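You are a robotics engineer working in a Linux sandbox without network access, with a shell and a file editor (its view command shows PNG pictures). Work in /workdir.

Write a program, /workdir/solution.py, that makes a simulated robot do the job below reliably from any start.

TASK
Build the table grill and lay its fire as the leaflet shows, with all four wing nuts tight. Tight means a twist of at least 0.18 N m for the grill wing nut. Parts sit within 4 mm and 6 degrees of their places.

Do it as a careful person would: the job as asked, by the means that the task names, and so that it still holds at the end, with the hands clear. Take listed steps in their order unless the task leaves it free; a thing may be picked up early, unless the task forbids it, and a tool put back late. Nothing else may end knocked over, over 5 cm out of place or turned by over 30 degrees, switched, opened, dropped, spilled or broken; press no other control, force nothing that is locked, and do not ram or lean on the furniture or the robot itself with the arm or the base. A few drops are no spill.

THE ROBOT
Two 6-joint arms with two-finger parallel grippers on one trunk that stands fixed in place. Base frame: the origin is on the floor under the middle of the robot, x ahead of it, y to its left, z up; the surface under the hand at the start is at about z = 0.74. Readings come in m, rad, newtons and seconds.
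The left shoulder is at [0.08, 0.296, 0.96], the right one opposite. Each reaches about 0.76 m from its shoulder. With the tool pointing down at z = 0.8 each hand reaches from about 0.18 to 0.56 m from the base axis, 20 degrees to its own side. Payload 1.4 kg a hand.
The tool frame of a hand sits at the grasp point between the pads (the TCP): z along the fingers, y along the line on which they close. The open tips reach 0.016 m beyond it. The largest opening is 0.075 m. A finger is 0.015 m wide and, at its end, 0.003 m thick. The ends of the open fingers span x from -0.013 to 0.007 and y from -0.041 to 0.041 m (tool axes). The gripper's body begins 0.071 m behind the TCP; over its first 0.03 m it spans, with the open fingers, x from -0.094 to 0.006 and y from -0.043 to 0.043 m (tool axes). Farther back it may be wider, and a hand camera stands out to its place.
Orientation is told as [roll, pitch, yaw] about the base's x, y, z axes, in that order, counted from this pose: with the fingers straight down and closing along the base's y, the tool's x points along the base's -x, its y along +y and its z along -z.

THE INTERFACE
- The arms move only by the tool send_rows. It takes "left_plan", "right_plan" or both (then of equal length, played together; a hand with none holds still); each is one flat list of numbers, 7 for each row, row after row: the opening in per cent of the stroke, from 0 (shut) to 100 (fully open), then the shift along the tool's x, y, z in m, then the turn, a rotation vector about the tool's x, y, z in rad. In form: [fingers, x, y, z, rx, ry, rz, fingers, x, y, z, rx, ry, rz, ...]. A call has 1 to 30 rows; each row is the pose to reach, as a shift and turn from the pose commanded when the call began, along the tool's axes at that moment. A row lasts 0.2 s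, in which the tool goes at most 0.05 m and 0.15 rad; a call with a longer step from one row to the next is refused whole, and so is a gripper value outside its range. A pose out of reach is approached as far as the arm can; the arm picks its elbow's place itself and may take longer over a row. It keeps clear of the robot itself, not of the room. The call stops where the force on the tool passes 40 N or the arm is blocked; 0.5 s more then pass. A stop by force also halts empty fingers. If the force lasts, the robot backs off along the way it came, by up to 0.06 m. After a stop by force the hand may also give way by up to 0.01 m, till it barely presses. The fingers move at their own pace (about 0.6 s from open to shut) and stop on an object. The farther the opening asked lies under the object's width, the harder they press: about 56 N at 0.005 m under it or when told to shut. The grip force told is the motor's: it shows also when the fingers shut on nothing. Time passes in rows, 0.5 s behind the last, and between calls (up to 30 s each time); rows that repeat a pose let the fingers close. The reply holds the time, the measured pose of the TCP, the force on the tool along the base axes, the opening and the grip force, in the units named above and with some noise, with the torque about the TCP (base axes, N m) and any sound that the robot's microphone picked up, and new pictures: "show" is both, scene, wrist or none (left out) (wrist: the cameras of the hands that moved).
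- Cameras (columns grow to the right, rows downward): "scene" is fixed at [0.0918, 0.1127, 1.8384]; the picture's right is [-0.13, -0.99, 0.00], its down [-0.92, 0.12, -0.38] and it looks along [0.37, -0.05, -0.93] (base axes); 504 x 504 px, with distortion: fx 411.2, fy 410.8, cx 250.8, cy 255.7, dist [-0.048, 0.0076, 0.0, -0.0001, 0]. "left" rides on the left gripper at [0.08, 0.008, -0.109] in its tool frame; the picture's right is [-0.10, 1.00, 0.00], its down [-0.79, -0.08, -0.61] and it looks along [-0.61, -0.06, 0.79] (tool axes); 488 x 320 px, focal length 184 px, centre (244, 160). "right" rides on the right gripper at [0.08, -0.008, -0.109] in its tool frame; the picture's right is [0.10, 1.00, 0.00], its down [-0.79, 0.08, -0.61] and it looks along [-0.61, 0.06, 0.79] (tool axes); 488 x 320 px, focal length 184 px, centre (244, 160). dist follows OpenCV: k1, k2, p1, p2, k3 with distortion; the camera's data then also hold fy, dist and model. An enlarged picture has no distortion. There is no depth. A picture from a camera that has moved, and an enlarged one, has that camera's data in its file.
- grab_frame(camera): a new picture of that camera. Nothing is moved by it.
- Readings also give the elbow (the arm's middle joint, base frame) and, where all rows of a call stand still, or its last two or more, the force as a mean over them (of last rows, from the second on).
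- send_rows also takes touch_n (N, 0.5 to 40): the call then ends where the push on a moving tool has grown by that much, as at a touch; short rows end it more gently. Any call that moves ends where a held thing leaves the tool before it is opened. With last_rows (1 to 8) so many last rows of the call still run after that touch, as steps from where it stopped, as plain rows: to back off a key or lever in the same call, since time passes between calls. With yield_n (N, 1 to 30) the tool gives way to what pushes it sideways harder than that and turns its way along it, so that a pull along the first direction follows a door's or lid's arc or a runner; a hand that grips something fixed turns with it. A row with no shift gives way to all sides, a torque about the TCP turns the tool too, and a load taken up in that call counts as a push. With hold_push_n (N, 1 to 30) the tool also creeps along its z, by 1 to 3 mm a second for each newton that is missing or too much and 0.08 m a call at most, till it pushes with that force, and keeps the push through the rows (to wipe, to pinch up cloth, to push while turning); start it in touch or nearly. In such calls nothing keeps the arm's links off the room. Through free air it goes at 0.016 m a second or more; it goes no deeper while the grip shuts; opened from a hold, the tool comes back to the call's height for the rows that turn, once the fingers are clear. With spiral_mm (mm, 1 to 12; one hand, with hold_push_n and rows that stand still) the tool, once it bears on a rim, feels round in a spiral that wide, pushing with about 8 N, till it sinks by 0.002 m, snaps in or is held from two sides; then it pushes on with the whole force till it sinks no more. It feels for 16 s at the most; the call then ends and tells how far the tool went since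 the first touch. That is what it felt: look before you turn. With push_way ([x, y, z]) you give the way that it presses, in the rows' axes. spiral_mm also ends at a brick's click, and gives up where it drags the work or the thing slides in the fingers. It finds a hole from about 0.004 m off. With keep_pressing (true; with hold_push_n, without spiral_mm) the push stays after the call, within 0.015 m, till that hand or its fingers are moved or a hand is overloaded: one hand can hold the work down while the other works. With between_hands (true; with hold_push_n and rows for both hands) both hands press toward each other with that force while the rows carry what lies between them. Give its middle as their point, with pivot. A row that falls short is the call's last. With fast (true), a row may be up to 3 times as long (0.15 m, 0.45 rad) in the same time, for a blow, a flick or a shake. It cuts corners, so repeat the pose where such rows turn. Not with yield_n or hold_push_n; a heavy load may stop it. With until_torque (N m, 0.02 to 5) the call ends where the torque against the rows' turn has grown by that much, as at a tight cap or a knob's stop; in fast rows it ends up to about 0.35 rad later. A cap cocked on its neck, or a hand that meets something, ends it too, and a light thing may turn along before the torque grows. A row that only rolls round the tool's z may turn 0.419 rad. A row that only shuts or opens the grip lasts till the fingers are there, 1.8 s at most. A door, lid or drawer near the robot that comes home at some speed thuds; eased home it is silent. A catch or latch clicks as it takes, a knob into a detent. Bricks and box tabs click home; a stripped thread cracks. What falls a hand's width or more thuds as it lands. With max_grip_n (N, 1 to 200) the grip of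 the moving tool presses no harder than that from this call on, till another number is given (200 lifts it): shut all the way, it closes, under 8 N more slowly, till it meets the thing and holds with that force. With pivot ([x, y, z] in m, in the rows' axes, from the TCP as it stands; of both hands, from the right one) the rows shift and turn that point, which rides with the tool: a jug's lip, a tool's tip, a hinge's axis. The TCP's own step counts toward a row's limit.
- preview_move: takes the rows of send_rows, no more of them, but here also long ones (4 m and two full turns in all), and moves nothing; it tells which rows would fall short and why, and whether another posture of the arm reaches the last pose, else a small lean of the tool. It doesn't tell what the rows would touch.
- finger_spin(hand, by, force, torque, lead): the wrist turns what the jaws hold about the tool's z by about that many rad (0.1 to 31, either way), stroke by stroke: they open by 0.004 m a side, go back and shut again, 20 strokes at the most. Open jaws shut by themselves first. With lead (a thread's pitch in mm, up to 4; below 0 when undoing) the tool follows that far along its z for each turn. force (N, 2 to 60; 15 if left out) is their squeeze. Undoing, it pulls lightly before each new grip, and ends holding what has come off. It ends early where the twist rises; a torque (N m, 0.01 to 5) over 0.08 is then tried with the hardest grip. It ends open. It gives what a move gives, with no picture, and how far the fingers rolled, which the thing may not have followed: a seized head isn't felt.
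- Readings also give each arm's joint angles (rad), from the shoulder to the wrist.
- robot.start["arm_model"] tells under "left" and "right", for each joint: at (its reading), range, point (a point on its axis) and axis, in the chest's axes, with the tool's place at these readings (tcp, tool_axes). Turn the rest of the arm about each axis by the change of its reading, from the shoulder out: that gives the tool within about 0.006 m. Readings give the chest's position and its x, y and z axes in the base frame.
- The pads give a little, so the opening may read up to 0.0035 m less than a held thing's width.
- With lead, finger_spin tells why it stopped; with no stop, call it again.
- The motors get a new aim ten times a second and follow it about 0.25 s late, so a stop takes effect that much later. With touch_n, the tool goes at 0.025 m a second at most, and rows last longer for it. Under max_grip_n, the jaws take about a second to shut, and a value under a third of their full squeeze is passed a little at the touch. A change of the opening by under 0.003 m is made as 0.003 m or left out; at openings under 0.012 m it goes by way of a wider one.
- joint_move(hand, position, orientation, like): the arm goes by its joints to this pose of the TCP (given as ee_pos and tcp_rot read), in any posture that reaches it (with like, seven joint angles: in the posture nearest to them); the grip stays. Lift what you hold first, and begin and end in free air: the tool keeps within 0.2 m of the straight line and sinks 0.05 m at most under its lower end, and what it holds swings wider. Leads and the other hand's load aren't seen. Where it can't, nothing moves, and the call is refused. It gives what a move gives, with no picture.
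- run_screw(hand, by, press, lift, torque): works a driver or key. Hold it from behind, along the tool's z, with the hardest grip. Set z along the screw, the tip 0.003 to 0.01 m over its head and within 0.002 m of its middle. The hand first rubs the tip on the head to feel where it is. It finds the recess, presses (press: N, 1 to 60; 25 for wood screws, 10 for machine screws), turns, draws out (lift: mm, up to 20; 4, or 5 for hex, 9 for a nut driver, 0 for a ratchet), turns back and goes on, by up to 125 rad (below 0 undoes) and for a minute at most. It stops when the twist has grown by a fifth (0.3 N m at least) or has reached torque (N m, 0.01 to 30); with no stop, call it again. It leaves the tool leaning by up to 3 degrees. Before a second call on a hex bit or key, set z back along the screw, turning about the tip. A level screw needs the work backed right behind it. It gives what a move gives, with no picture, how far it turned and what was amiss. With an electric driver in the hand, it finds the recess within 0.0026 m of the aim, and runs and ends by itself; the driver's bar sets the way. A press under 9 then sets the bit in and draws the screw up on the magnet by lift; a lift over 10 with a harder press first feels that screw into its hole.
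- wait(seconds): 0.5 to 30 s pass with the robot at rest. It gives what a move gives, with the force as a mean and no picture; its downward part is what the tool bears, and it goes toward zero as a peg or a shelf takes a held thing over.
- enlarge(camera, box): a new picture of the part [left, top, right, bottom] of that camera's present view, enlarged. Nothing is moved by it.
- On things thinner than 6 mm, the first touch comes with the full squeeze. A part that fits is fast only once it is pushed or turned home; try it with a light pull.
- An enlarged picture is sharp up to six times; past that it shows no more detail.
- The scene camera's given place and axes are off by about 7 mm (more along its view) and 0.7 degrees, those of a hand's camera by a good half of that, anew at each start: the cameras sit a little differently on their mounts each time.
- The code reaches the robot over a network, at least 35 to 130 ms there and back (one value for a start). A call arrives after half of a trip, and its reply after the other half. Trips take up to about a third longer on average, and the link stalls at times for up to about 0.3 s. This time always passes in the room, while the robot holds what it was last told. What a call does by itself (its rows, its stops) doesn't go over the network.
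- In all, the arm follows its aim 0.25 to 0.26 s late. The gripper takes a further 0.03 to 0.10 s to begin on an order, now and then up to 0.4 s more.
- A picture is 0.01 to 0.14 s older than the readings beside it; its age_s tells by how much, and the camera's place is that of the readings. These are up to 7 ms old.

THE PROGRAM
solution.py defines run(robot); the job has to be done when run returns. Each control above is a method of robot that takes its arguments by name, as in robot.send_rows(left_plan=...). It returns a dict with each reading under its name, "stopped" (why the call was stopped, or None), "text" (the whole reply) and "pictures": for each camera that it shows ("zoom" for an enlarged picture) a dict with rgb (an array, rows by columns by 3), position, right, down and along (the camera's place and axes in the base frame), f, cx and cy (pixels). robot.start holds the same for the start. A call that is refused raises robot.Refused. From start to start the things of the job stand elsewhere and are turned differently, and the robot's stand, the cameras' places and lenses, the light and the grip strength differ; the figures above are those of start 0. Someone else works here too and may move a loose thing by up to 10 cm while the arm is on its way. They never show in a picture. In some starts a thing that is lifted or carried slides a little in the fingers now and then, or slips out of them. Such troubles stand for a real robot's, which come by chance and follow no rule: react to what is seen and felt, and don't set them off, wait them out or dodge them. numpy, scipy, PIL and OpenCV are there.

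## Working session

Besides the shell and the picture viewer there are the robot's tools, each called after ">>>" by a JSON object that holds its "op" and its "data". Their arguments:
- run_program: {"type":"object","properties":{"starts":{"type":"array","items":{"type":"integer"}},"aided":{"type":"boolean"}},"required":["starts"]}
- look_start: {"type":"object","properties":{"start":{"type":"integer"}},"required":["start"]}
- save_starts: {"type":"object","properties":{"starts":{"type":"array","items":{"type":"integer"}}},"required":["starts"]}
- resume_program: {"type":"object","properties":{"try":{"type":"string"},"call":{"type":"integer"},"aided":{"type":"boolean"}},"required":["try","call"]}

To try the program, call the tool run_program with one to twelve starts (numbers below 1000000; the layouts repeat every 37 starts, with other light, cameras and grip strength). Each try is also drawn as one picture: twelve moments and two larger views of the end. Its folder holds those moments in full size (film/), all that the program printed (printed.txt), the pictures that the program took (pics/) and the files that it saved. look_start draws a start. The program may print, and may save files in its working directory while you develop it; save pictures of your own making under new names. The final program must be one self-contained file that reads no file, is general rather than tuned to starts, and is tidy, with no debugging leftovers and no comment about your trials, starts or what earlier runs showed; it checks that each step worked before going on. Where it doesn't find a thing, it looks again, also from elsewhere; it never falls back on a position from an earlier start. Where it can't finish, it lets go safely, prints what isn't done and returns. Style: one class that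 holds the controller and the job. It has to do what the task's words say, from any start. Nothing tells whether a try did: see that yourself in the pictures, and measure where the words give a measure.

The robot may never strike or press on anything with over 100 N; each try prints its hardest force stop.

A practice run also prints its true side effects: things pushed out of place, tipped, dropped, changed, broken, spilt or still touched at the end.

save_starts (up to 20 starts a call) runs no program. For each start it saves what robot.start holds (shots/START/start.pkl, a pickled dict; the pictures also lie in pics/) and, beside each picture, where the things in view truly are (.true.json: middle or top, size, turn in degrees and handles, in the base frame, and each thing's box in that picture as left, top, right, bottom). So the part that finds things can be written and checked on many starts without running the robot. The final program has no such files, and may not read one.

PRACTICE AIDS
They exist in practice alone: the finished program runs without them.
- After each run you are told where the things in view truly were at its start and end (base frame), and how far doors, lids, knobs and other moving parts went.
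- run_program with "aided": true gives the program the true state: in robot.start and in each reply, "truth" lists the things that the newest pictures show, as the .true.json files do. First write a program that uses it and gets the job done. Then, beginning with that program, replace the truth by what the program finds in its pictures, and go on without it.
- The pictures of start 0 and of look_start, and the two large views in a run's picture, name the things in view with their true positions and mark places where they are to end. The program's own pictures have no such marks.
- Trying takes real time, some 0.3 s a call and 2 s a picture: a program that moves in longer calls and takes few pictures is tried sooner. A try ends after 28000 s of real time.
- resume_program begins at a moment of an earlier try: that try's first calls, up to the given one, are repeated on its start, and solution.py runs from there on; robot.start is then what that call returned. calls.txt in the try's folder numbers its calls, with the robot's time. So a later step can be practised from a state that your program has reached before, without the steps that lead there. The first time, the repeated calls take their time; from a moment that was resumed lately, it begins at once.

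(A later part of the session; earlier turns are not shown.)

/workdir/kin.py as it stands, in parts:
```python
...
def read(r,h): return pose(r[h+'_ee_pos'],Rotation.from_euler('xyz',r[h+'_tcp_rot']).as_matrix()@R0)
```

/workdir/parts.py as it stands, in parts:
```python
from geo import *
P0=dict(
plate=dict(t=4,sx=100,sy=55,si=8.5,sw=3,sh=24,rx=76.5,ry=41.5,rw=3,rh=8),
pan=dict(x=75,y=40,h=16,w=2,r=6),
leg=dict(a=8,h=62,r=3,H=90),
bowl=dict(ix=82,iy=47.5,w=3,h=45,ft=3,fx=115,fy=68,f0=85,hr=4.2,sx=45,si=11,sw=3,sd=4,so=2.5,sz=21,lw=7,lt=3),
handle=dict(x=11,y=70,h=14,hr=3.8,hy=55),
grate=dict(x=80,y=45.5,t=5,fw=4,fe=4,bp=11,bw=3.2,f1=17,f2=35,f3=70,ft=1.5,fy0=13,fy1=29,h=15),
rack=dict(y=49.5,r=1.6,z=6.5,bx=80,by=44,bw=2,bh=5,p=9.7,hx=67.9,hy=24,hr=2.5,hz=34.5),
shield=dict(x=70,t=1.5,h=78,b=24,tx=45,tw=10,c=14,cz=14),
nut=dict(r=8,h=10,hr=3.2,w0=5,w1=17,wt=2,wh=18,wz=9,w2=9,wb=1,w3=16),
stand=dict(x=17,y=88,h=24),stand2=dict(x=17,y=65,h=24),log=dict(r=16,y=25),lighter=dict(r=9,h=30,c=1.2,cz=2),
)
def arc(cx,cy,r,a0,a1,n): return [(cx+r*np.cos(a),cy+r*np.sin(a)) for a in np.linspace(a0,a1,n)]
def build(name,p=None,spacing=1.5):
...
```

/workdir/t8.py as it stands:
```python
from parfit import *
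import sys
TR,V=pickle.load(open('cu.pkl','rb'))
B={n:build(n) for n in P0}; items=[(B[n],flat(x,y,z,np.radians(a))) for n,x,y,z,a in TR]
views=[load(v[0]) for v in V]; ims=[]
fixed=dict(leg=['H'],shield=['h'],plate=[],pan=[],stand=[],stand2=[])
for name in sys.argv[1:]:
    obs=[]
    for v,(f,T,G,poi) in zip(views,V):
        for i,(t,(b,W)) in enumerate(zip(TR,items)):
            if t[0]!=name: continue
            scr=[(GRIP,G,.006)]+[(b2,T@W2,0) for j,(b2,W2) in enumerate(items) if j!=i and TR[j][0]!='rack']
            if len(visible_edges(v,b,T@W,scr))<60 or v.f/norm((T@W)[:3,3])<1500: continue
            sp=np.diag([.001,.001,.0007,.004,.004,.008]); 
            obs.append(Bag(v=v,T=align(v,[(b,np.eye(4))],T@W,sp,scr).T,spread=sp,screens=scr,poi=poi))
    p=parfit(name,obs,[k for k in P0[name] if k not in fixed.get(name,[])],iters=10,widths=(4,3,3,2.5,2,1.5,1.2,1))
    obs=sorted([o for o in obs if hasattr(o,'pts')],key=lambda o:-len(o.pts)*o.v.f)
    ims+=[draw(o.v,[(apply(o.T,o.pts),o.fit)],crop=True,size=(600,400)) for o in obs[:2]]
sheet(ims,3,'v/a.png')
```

```bash
cd /workdir; python3 - <<'E'
import re
s=open('parts.py').read()
i=s.index('P0=dict('); j=s.index('def arc')
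s=s[:i]+'''P0=dict(
plate=dict(t=4,sx=100,sy=55,si=8.6,sw=2.7,sh=24,rx=76.6,ry=41.8,rw=2.4,rh=8.6),
pan=dict(x=75,y=40,h=16,w=1.5,r=5),
leg=dict(a=8,h=62,r=3,H=90),
bowl=dict(ix=82,iy=47,w=3,h=45,ft=3,fx=115,fy=68,f0=85,hr=4,sx=45,si=10.5,sw=3,sd=4,so=3,sz=20,lw=8,lt=3),
handle=dict(x=11,y=70,h=14,hr=3.8,hy=55),
grate=dict(x=80,y=45.5,t=5,fw=4,fe=4,bp=11,bw=3.4,f1=17.2,f2=34.8,f3=69.5,ft=1.25,fy0=12,fy1=28.4,h=15),
rack=dict(y=49.5,r=1.5,z=6.3,bx=80,by=44,bw=1.6,bh=4.6,p=9.8,hx=68.4,hy=22,hr=2.5,hz=34.3),
shield=dict(x=70,t=1.5,h=78,b=24,tx=45,tw=10,c=14,cz=16),
nut=dict(r=8,h=10,hr=3.3,w0=5,w1=17,wt=2,wh=18,wz=8,w2=9,wb=1,w3=17),
stand=dict(x=17.5,y=88,h=24),stand2=dict(x=17.5,y=65,h=24),log=dict(r=16,y=25),lighter=dict(r=9,h=30,c=1,cz=2.4),
)
'''+s[j:]
open('parts.py','w').write(s)
s=open('t8.py').read()
s=s.replace("plate=[],pan=[]","plate=['sx','sy'],pan=['x','y'],bowl=['fx','fy','h'],grate=['x','y'],rack=['bx'],handle=['y'],nut=['w1']").replace("<1500","<2500").replace("(4,3,3,2.5,2,1.5,1.2,1)","(2.5,2,1.5,1.2,1)").replace("iters=10","iters=6").replace("obs[:2]","obs[:3]")
open('t8.py','w').write(s)
E
time python3 t7.py >/dev/null; time python3 t8.py plate bowl rack grate
```

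```text
plate 0.729 t=3.98 si=8.60 sw=2.69 sh=23.99 rx=76.68 ry=41.77 rw=2.34 rh=8.81 
bowl 0.88 ix=81.97 iy=47.10 w=2.94 ft=2.93 f0=85.12 hr=4.15 sx=44.69 si=10.50 sw=3.04 sd=3.89 so=3.00 sz=19.94 lw=8.11 lt=3.15 
rack 0.802 y=48.79 r=1.47 z=6.22 by=43.89 bw=1.52 bh=4.31 p=9.80 hx=68.35 hy=22.04 hr=2.50 hz=33.98 
grate 0.754 t=4.58 fw=3.85 fe=3.94 bp=11.01 bw=3.40 f1=17.03 f2=34.72 f3=69.07 ft=1.14 fy0=12.01 fy1=28.19 h=14.95 
real	0m20.474s
user	0m32.269s
sys	0m0.217s

real	0m40.813s
user	1m15.842s
sys	0m4.062s
```

View /workdir/v/a.png

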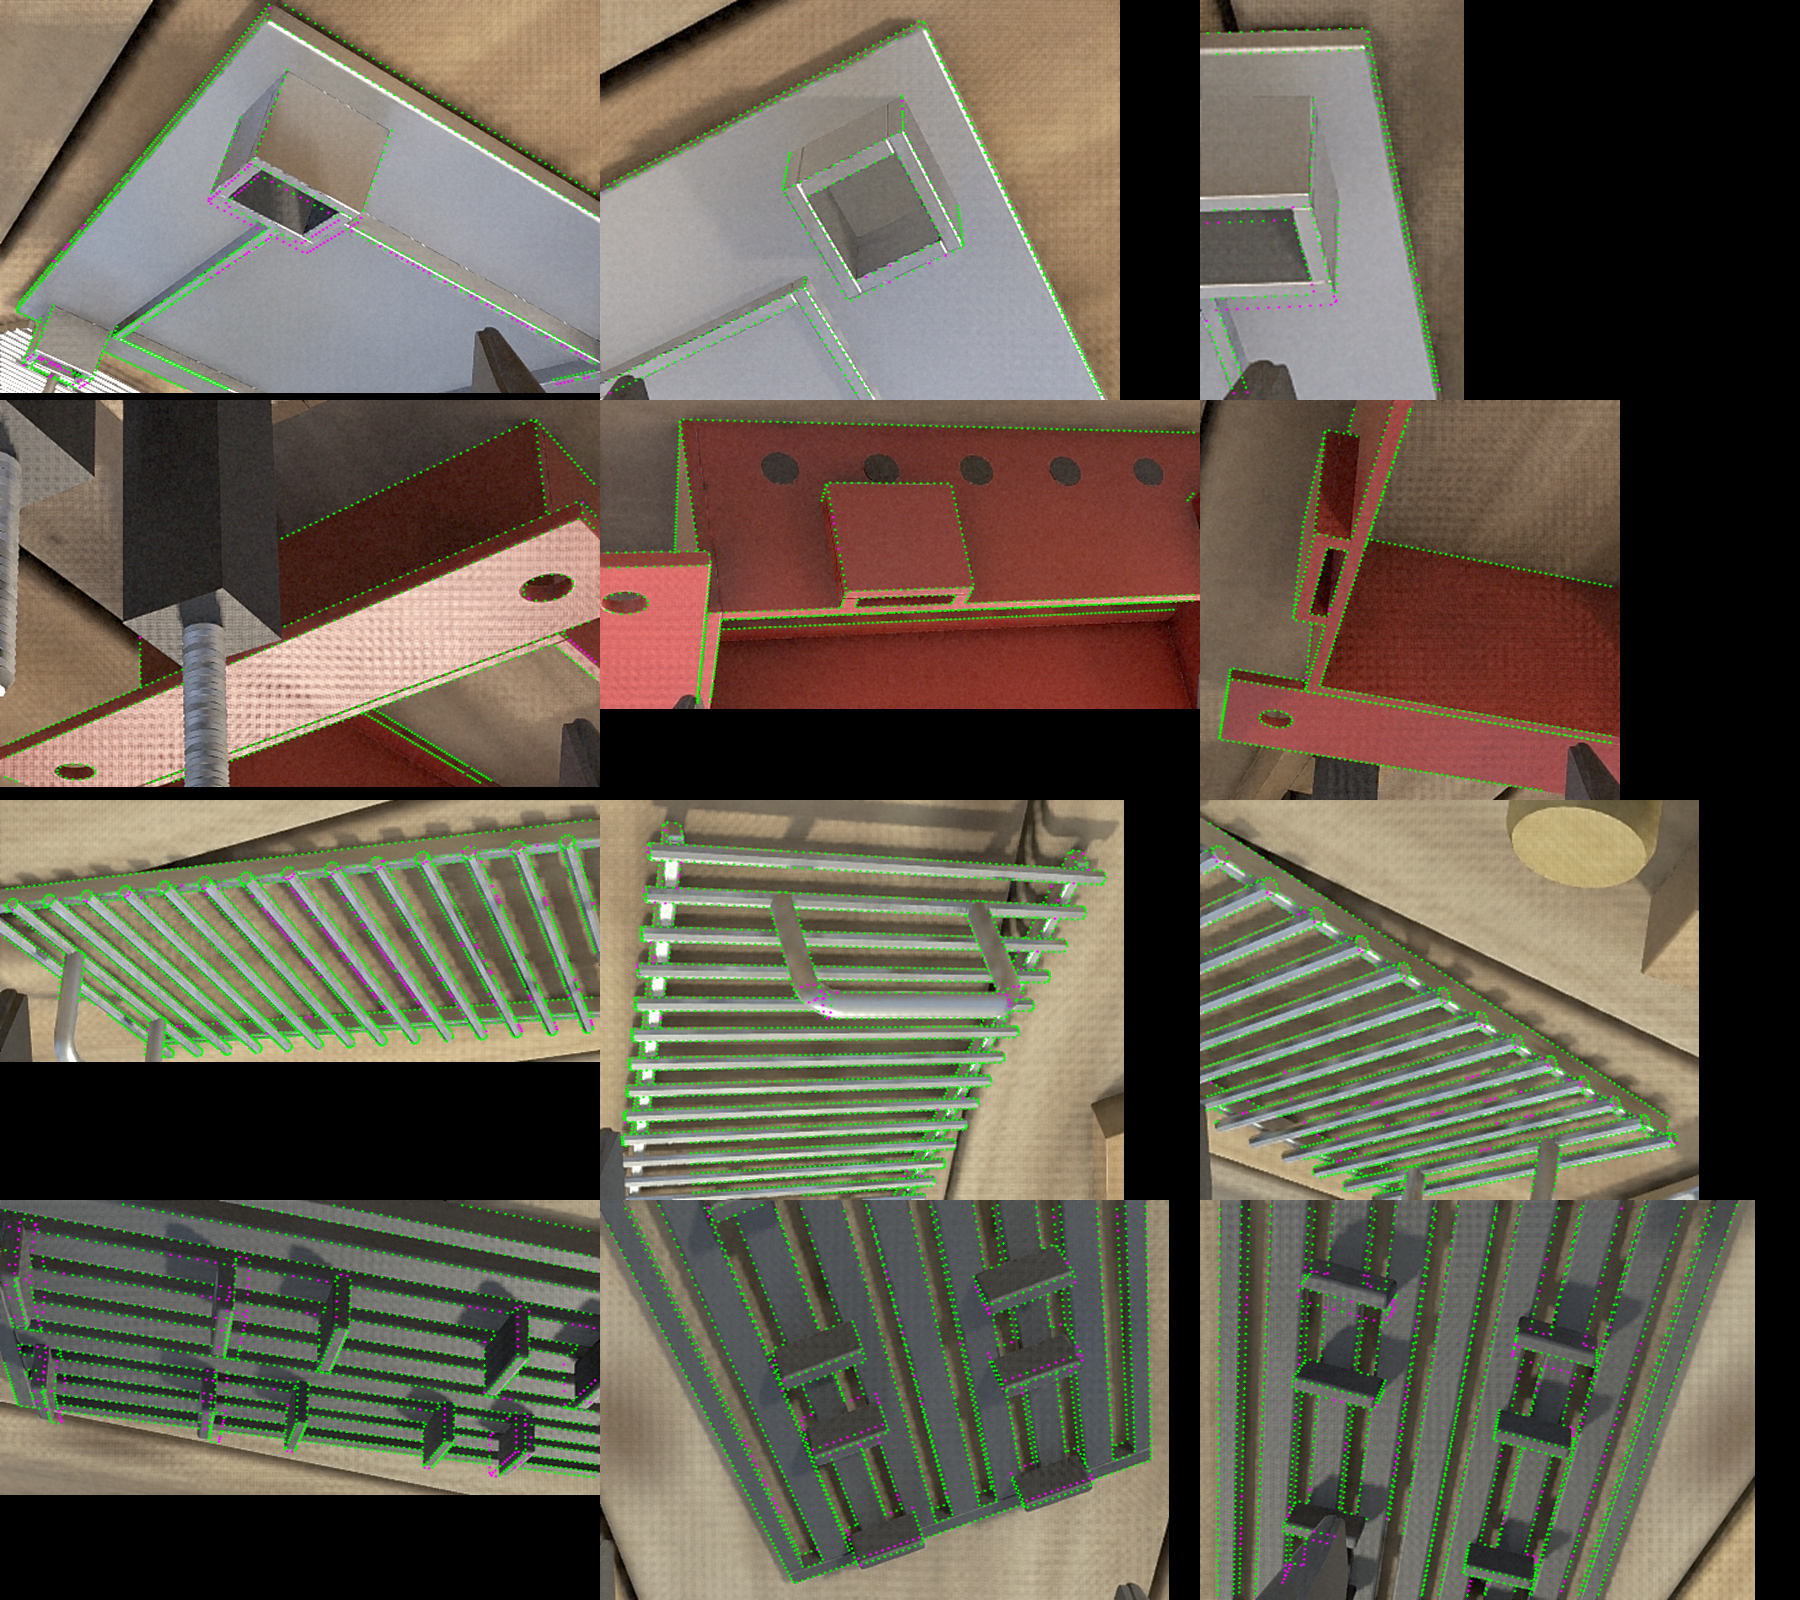

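```bash
cd /workdir; ls; wc -l *.py
```

```text
__pycache__
cal0.pkl
cal2.pkl
cal4.pkl
cal5.pkl
closeups.py
cu.pkl
dev.py
dev2.py
geo.py
kin.py
mont.py
parfit.py
parts.py
pics
plan.pkl
runs
shots
solution.py
start0
t1.py
t2.py
t3.py
t4.py
t5.py
t6.py
t7.py
t8.py
v
viz.py
   30 closeups.py
   42 dev.py
   55 dev2.py
  302 geo.py
   24 kin.py
   13 mont.py
   31 parfit.py
   44 parts.py
   18 solution.py
   17 t1.py
   23 t2.py
   16 t3.py
   25 t4.py
   16 t5.py
   46 t6.py
   21 t7.py
   19 t8.py
   25 viz.py
  767 total
```

```bash
cd /workdir; cat geo.py; cat kin.py; cat parts.py
```

```text
import numpy as np, cv2
from types import SimpleNamespace as Bag
from scipy.spatial import ConvexHull
from scipy.spatial.transform import Rotation

MM = 0.001


# ---------------------------------------------------------------- poses

def pose(position=(0, 0, 0), turn=(0, 0, 0)):
    """A 4x4 pose from a position and a rotation vector or matrix."""
    T = np.eye(4)
    turn = np.asarray(turn, float)
    T[:3, :3] = turn if turn.ndim == 2 else cv2.Rodrigues(turn)[0]
    T[:3, 3] = position
    return T


def flat(x, y, z, yaw=0.0):
    return pose((x, y, z), (0, 0, yaw))


def inv(T):
    return pose(-T[:3, :3].T @ T[:3, 3], T[:3, :3].T)


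def apply(T, points):
    return np.asarray(points, float) @ T[:3, :3].T + T[:3, 3]


def rotvec(R):
    return Rotation.from_matrix(R[:3, :3]).as_rotvec()


def step(v):
    """The pose of a shift and turn given as six numbers."""
    return pose(v[:3], v[3:])


def unstep(T):
    return np.r_[T[:3, 3], rotvec(T)]


def carry(T):
    """The 6x6 matrix that turns a small step of a frame at T into the same step of the outer frame."""
    R = T[:3, :3]
    return np.block([[R, np.cross(T[:3, 3], R.T).T], [np.zeros((3, 3)), R]])


def yaw_of(T):
    return float(np.arctan2(T[1, 0], T[0, 0]))


def wrap(angle, period=2 * np.pi):
    return (angle + period / 2) % period - period / 2


def norm(v):
    return np.linalg.norm(v, axis=-1)


# ---------------------------------------------------------------- shapes

def prism(outline, low, high, axis=2):
    """Corners (mm) of a convex outline drawn out along an axis."""
    outline = np.asarray(outline, float)
    return np.vstack([np.insert(outline, axis, end, axis=1) for end in (low, high)])


def block(x, y, z):
    """Corners of a box; a single number stands for the span from minus to plus that."""
    x, y, z = [(-s, s) if np.isscalar(s) else s for s in (x, y, z)]
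    return prism([(a, b) for a in x for b in y], *z)


def ring(radius, centre=(0, 0), sides=16):
    angles = np.arange(sides) * 2 * np.pi / sides
    return np.c_[np.cos(angles), np.sin(angles)] * radius + centre


def mirrored(solids, *axes):
    for axis in axes:
        solids = solids + [s * np.where(np.arange(3) == axis, -1, 1) for s in solids]
    return solids


def walls(half_x, half_y, thick, z, centre=(0, 0)):
    """Four walls round a rectangle with these inner half sizes."""
    sides = mirrored([block((half_x, half_x + thick), half_y + thick, z)], 0)
    sides += mirrored([block(half_x, (half_y, half_y + thick), z)], 1)
    return [s + (*centre, 0) for s in sides]


def depth_in(planes, points):
    """How deep each point lies in a union of convex solids (negative outside)."""
    return -(np.tensordot(points, planes[..., :3], (1, 2)) + planes[..., 3]).max(2).min(1)


def shape(solids, holes=(), spacing=1.5):
    """Half-spaces and points along the real edges of a union of convex solids.

    A hole is (x, y, z, radius): a circle drawn on a face that looks up.
    """
    faces, edges = [], []
    for corners in solids:
        hull = ConvexHull(corners * MM)
        faces.append(np.unique(hull.equations.round(7), axis=0))
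        for i, neighbours in enumerate(hull.neighbors):
            for k, j in enumerate(neighbours):
                first, second = hull.equations[i, :3], hull.equations[j, :3]
                if i < j and first @ second < 0.9999:
                    edges.append((*hull.points[np.delete(hull.simplices[i], k)], first, second))
    most = max(len(f) for f in faces)
    planes = np.array([f[np.arange(most) % len(f)] for f in faces])
    solid_edges = len(edges)
    for x, y, z, radius in holes:
        rim = np.insert(ring(radius, (x, y)), 2, z, axis=1) * MM
        for a, b in zip(rim, np.roll(rim, 1, 0)):
            inward = np.array([x, y, z]) * MM - (a + b) / 2
            edges.append((a, b, (0, 0, 1), inward / norm(inward)))
    start, end, first, second = np.array(edges).transpose(1, 0, 2)
    length = norm(end - start)
    count = np.maximum(1, (length / (spacing * MM)).round()).astype(int)
    edge = np.repeat(np.arange(len(edges)), count)
    along = np.concatenate([(np.arange(n) + 0.5) / n for n in count])
    points = start[edge] + along[:, None] * (end - start)[edge]
    tangent, first, second = ((end - start) / length[:, None])[edge], first[edge], second[edge]
    # Where solids adjoin, an edge that has matter on half or all of its round is a seam.
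    side = np.cross(tangent, first)
    filled = sum(depth_in(planes, points + 0.0002 * (np.cos(a) * first + np.sin(a) * side)) > 0
                 for a in (np.arange(8) + 0.5) * np.pi / 4)
    soft = (first * second).sum(1) > 0.8
    alone = depth_in(planes, points + 0.0002 * (first + second)) < 0
    keep = (edge >= solid_edges) | (alone & (soft | (filled != 4)))
    corners = np.vstack(solids) * MM
    return Bag(planes=planes, points=points[keep], tangent=tangent[keep], first=first[keep],
               second=second[keep], soft=soft[keep], span=(length / count)[edge][keep],
               low=corners.min(0), high=corners.max(0), corners=corners)


def hidden(body, eye, points, margin=-0.00015):
    """Which points the body, grown by the margin, hides from the eye (all in its frame)."""
    rays = (points - eye).astype(np.float32)
    with np.errstate(divide="ignore", invalid="ignore"):
        ends = np.sort([(body.low - 0.004 - eye) / rays, (body.high + 0.004 - eye) / rays], axis=0)
        near = np.flatnonzero(ends[0].max(1) < np.minimum(ends[1].min(1), 1))
        rate = np.tensordot(body.planes[..., :3].astype(np.float32), rays[near], (2, 1))
        meet = (margin - body.planes[..., 3] - body.planes[..., :3] @ eye)[..., None].astype(np.float32) / rate
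    enter = np.where(rate < 0, meet, 0).max(1)
    leave = np.where(rate >= 0, meet, 1).min(1)
    result = np.zeros(len(points), bool)
    result[near] = (enter < np.minimum(leave, 1)).any(0)
    return result


# ---------------------------------------------------------------- pictures

PIXEL_MIDDLE = 0.5
PITCH = 0.5


def view_of(picture):
    """A picture with its lens and its told pose."""
    axes = Rotation.from_matrix(np.c_[picture["right"], picture["down"], picture["along"]]).as_matrix()
    return Bag(rgb=cv2.GaussianBlur(picture["rgb"].astype(np.float32), (0, 0), 0.7), f=picture["f"],
               told=pose(picture["position"], axes), size=np.array(picture["rgb"].shape[1::-1]),
               centre=np.array([picture["cx"], picture["cy"]]) - PIXEL_MIDDLE)


def halved(view):
    rgb = cv2.pyrDown(view.rgb)
    return Bag(rgb=rgb, f=view.f / 2, told=view.told, size=np.array(rgb.shape[1::-1]), centre=view.centre / 2)


def project(view, points):
    """Pixels of points given in the camera's frame."""
    return view.centre + view.f * points[..., :2] / np.maximum(points[..., 2:], 1e-4)


def visible_edges(view, body, T, screens=(), gap=4.0):
    """Edge points of a body at T (camera frame) that show, about gap pixels apart.

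    Screens are (body, pose, margin) of other things that may stand in front.
    """
    eye = inv(T)[:3, 3]
    towards = eye - body.points
    front = [(towards * n).sum(1) > 0 for n in (body.first, body.second)]
    points = apply(T, body.points)
    pixels = project(view, points)
    run = project(view, points + body.tangent @ T[:3, :3].T * body.span[:, None]) - pixels
    keep = np.where(body.soft, front[0] != front[1], front[0] | front[1]) & (points[:, 2] > 0.02)
    keep &= ((pixels > 3) & (pixels < view.size - 4)).all(1)
    index = np.flatnonzero(keep)
    index = index[np.diff(np.cumsum(norm(run[index])) // gap, prepend=-1) > 0]
    index = index[~hidden(body, eye, body.points[index])]
    for other, place, margin in screens:
        back = inv(place)
        index = index[~hidden(other, back[:3, 3], apply(back, points[index]), margin)]
    return index


def edge_profiles(view, points, tangent, T, reach):
    """Edge strength across each edge point, and the pixels it moves for a step of T."""
    seen = apply(T, points)
    pixels = project(view, seen)
    along = project(view, seen + 1e-4 * tangent @ T[:3, :3].T) - pixels
    along /= norm(along)[:, None] + 1e-12
    across = along[:, ::-1] * (-1, 1)
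    half = int(reach / PITCH) + 1
    offsets = np.arange(-half, half + 1) * PITCH
    colour = 0
    for shift in (-1.5, 0, 1.5):
        at = ((pixels + shift * along)[:, None] + offsets[:, None] * across[:, None]).astype(np.float32)
        colour = colour + cv2.remap(view.rgb, at, None, cv2.INTER_CUBIC, borderMode=cv2.BORDER_REPLICATE) / 3
    slope = (colour[:, 2:] - colour[:, :-2]) / (2 * PITCH)
    colour = cv2.blur(colour, (9, 1))[:, 1:-1] + 10
    level = norm(colour)
    shade = (slope * colour).sum(2) / level
    tint = np.maximum((slope ** 2).sum(2) - shade ** 2, 0)
    strength = np.sqrt(shade ** 2 + 9 * tint) / (cv2.dilate(level, np.ones((1, 13))) + 20)
    push = np.c_[across, -(across * seen[:, :2]).sum(1) / seen[:, 2]] * view.f / seen[:, 2:] @ T[:3, :3]
    return strength, np.c_[push, np.cross(points, push)]


def peaks_of(strength):
    """Offsets (pixels) and merits (0 to 1) of the edges along each profile."""
    before, here, after = strength[:, :-2], strength[:, 1:-1], strength[:, 2:]
    bend = np.minimum(before + after - 2 * here, -1e-9)
    offset = (np.arange(here.shape[1]) - here.shape[1] // 2 + np.clip((before - after) / (2 * bend), -1, 1)) * PITCH
    return offset, np.where((here >= before) & (here > after), here ** 2 / (here ** 2 + 0.035 ** 2), 0)


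def settle(peaks, slope, spread, guess, widths):
    """Refine a step so that edge points lie on edges; spread scales the step, in which 1 is likely."""
    offset, merit = peaks
    rows, slope = np.arange(len(slope)), slope @ spread
    for width in widths:
        miss = offset - (slope @ guess)[:, None]
        fit = merit * np.exp(-0.5 * (miss / width) ** 2)
        best = fit.argmax(1)
        weight = fit[rows, best] * 0.15
        information = slope.T @ (slope * weight[:, None]) + np.eye(len(guess))
        guess = np.linalg.solve(information, slope.T @ (weight * offset[rows, best]))
    return guess, fit[rows, best], information


def align(view, items, T, spread, screens=(), search=True, gap=4.0):
    """Move T (a frame in the camera's) till the edges of the items in it match the picture.

    Items are (body, pose in the frame); spread (6 x n) maps unit normal numbers to likely steps of T.
    """
    start, total, result = T, np.zeros(spread.shape[1]), None
    levels = [view]
    for stage in range(3):
        points, tangent = [], []
        for i, (body, place) in enumerate(items):
            others = [(b, T @ p, -0.00015) for j, (b, p) in enumerate(items) if j != i] + list(screens)
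            index = visible_edges(view, body, T @ place, others, gap)
            points.append(apply(place, body.points[index]))
            tangent.append(body.tangent[index] @ place[:3, :3].T)
        points, tangent = np.vstack(points), np.vstack(tangent)
        if len(points) < 8:
            return Bag(T=start, score=0.0, count=0, information=np.eye(spread.shape[1]), moved=total * 0, points=points, fit=np.zeros(len(points)))
        if stage == 0 and search:
            total = coarse_step(view, points, tangent, T, spread)
        else:
            strength, slope = edge_profiles(view, points, tangent, T, 7)
            offset, merit = peaks_of(strength)
            offset = offset + (slope @ spread @ total)[:, None]
            widths = (1.2, 1, 0.8, 0.8, 0.8) if stage == 2 else (2.5, 2, 1.5, 1.5, 1.2, 1.2)
            total, fit, information = settle((offset, merit), slope, spread, total, widths)
        T = start @ step(spread @ total)
    return Bag(T=T, score=float(fit.mean()), count=len(fit), information=information, moved=total, points=points, fit=fit)


def coarse_step(view, points, tangent, T, spread):
    """Search the three ways in which the likely steps move the picture most."""
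    pick = np.linspace(0, len(points) - 1, min(len(points), 260)).astype(int)
    points, tangent = points[pick], tangent[pick]
    slope = edge_profiles(view, points, tangent, T, 1)[1] @ spread
    _, sizes, ways = np.linalg.svd(slope / np.sqrt(len(slope)), full_matrices=False)
    while np.prod(np.maximum(sizes[:3], 1)) > 300:
        view, sizes = halved(view), sizes / 2
    reach = min(4.5 * norm(sizes) + 4, 120)
    strength, slope = edge_profiles(view, points, tangent, T, reach)
    peaks = peaks_of(strength)
    merit = cv2.GaussianBlur(cv2.dilate(peaks[1].astype(np.float32), np.ones((1, 5))), (0, 0), 2, sigmaY=1e-3)
    axes = [np.linspace(-3, 3, 2 * int(2.5 * s) + 1) if s > 0.4 else [0.0] for s in sizes[:3]]
    grid = np.stack(np.meshgrid(*axes, indexing="ij"), -1).reshape(-1, len(axes))
    grid = (grid[norm(grid) <= 3.3] @ ways[:3]).astype(np.float32)
    scores = np.zeros(len(grid), np.float32)
    for row, move in zip(merit, (slope @ spread / PITCH).astype(np.float32)):
        scores += row.take((grid @ move + len(row) / 2).astype(np.int32), mode="clip")
    scores = scores / len(merit) - 0.004 * norm(grid) ** 2
    best = (-np.inf, None)
    for _ in range(8):
        guess = grid[scores.argmax()]
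        scores[norm((grid - guess) @ ways.T * sizes) < 2.5] = -1
        guess, fit, _ = settle(peaks, slope, spread, guess, (3, 2.5, 2, 2, 1.5, 1.5, 1.2, 1.2))
        best = max(best, (fit.mean() - 0.004 * guess @ guess, guess), key=lambda pair: pair[0])
    return best[1]
from geo import *
JO=[0,1,3,4,5,6]
R0=np.diag([-1.,1,-1])
def arm_of(start,h):
    m=start['arm_model'][h]
    C=pose(start['chest position'],Rotation.from_matrix(np.array(start['chest axes']).T).as_matrix())
    ax=np.array(m['axis'])[JO]; ax/=norm(ax)[:,None]
    return Bag(at=np.array(m['at'])[JO],point=apply(C,np.array(m['point'])[JO]),axis=ax@C[:3,:3].T,range=np.array(m['range'])[JO],
      tool=C@pose(m['tcp'],Rotation.from_matrix(np.array(m['tool_axes']).T).as_matrix()))
def fk(a,q,jac=False):
    T=np.eye(4); P=[];A=[]
    for p,w,d in zip(a.point,a.axis,q-a.at):
        P.append(apply(T,p)); A.append(T[:3,:3]@w)
        R=cv2.Rodrigues(w*d)[0]; T=T@pose(p-R@p,R)
    T=T@a.tool
    if not jac: return T
    A=np.array(A); return T,np.r_[np.cross(A,T[:3,3]-np.array(P)).T,A.T]
def ik(a,T,q):
    for i in range(20):
        S,J=fk(a,q,True); e=np.r_[T[:3,3]-S[:3,3],rotvec(T[:3,:3]@S[:3,:3].T)]
        if norm(e)<1e-7: break
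        q=q+np.clip(np.linalg.solve(J.T@J+1e-7*np.eye(6),J.T@e),-.4,.4)
    return q
def read(r,h): return pose(r[h+'_ee_pos'],Rotation.from_euler('xyz',r[h+'_tcp_rot']).as_matrix()@R0)
from geo import *
P0=dict(
plate=dict(t=4,sx=100,sy=55,si=8.6,sw=2.7,sh=24,rx=76.6,ry=41.8,rw=2.4,rh=8.6),
pan=dict(x=75,y=40,h=16,w=1.5,r=5),
leg=dict(a=8,h=62,r=3,H=90),
bowl=dict(ix=82,iy=47,w=3,h=45,ft=3,fx=115,fy=68,f0=85,hr=4,sx=45,si=10.5,sw=3,sd=4,so=3,sz=20,lw=8,lt=3),
handle=dict(x=11,y=70,h=14,hr=3.8,hy=55),
grate=dict(x=80,y=45.5,t=5,fw=4,fe=4,bp=11,bw=3.4,f1=17.2,f2=34.8,f3=69.5,ft=1.25,fy0=12,fy1=28.4,h=15),
rack=dict(y=49.5,r=1.5,z=6.3,bx=80,by=44,bw=1.6,bh=4.6,p=9.8,hx=68.4,hy=22,hr=2.5,hz=34.3),
shield=dict(x=70,t=1.5,h=78,b=24,tx=45,tw=10,c=14,cz=16),
nut=dict(r=8,h=10,hr=3.3,w0=5,w1=17,wt=2,wh=18,wz=8,w2=9,wb=1,w3=17),
stand=dict(x=17.5,y=88,h=24),stand2=dict(x=17.5,y=65,h=24),log=dict(r=16,y=25),lighter=dict(r=9,h=30,c=1,cz=2.4),
)
def arc(cx,cy,r,a0,a1,n): return [(cx+r*np.cos(a),cy+r*np.sin(a)) for a in np.linspace(a0,a1,n)]
def build(name,p=None,spacing=1.5):
    p=Bag(**(p or P0.get(name,{}))); holes=[]
    if name=='plate':
        S=[block(120,75,(0,p.t))]+walls(p.rx,p.ry,p.rw,(p.t,p.rh))+mirrored(walls(p.si,p.si,p.sw,(p.t,p.sh),(p.sx,p.sy)),0,1)
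    if name=='pan':
        o=[(p.x,0)]+arc(p.x-p.r,p.y-p.r,p.r,0,np.pi/2,4)+[(0,p.y)]
        i=[(p.x-p.w,0)]+arc(p.x-p.r,p.y-p.r,p.r-p.w,0,np.pi/2,4)+[(0,p.y-p.w)]
        S=mirrored([prism([o[k],o[k+1],i[k],i[k+1]],0,p.h) for k in range(5)],0,1)+[block(p.x-p.w,p.y-p.w,(0,2))]
    if name=='leg': S=[block(p.a,p.a,(0,p.h)),np.r_[prism(ring(p.r),p.h,p.H-1),prism(ring(p.r-1),p.H-1,p.H)]]
    if name=='bowl':
        S=walls(p.ix,p.iy,p.w,(0,p.h))+mirrored([block((p.f0,p.fx),p.fy,(p.h-p.ft,p.h))],0)
        y=p.iy+p.w
        S+=mirrored([block((p.sx-p.si-p.sw,p.sx-p.si),(y,y+p.sd),(p.sz,p.h)),block((p.sx+p.si,p.sx+p.si+p.sw),(y,y+p.sd),(p.sz,p.h)),block((p.sx-p.si-p.sw,p.sx+p.si+p.sw),(y+p.sd,y+p.sd+p.so),(p.sz,p.h))],0)
        S+=mirrored([block(p.ix,(p.iy-p.lw,p.iy),(0,p.lt))],1)
        holes=[(a*100,b*55,p.h,p.hr) for a in(1,-1) for b in(1,-1)]
    if name=='handle': S=[block(p.x,p.y,(0,p.h))]; holes=[(0,b*p.hy,p.h,p.hr) for b in(1,-1)]
    if name=='grate':
        S=mirrored([block((p.x-p.fe,p.x),p.y,(0,p.t))],0)+mirrored([block(p.x-p.fe,(p.y-p.fw,p.y),(0,p.t))],1)+[block(p.x-p.fe,(k*p.bp-p.bw,k*p.bp+p.bw),(0,p.t)) for k in np.arange(-3,4)]
        S+=mirrored([block((f-p.ft,f+p.ft),(p.fy0,p.fy1),(p.t,p.h)) for f in(p.f1,p.f2,p.f3)],0,1)
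    if name=='log': S=[prism(ring(p.r,(0,p.r*.866),6),-p.y,p.y,1)]
    if name=='lighter': S=[np.r_[prism(ring(p.r,sides=24),p.cz,p.h-p.cz),prism(ring(p.r-p.c,sides=24),0,p.h)]]
    if name=='rack':
        S=[prism(ring(p.r,(k*p.p,p.z),12),-p.y,p.y,1) for k in range(-8,9)]+mirrored([block(p.bx,(p.by-p.bw,p.by+p.bw),(0,p.bh))],1)
        S+=mirrored([prism(ring(p.hr,(p.hx,p.hz),12),-p.hy+3,p.hy-3,1)]+mirrored([prism(ring(p.hr,(p.hx,p.hy),12),p.z,p.hz-3)],1),0)
    if name=='shield':
        S=[prism([(s*a,b) for s in(1,-1) for a,b in[(p.x,p.b),(p.x,p.h-p.cz),(p.x-p.c,p.h)]],-p.t,p.t,1)]+mirrored([block((p.tx-p.tw,p.tx+p.tw),p.t,(0,p.b))],0)
    if name=='nut':
        S=[prism(ring(p.r),0,p.h)]+mirrored([prism([(p.w0,p.wb),(p.r,p.wb),(p.w1,p.wz),(p.w3,p.wh),(p.w2,p.wh),(p.w0,p.h)],-p.wt,p.wt,1)],0); holes=[(0,0,p.h,p.hr)]
    if name[:5]=='stand': S=[block(p.x,p.y,(0,p.h))]
    return shape(S,holes,spacing)
```

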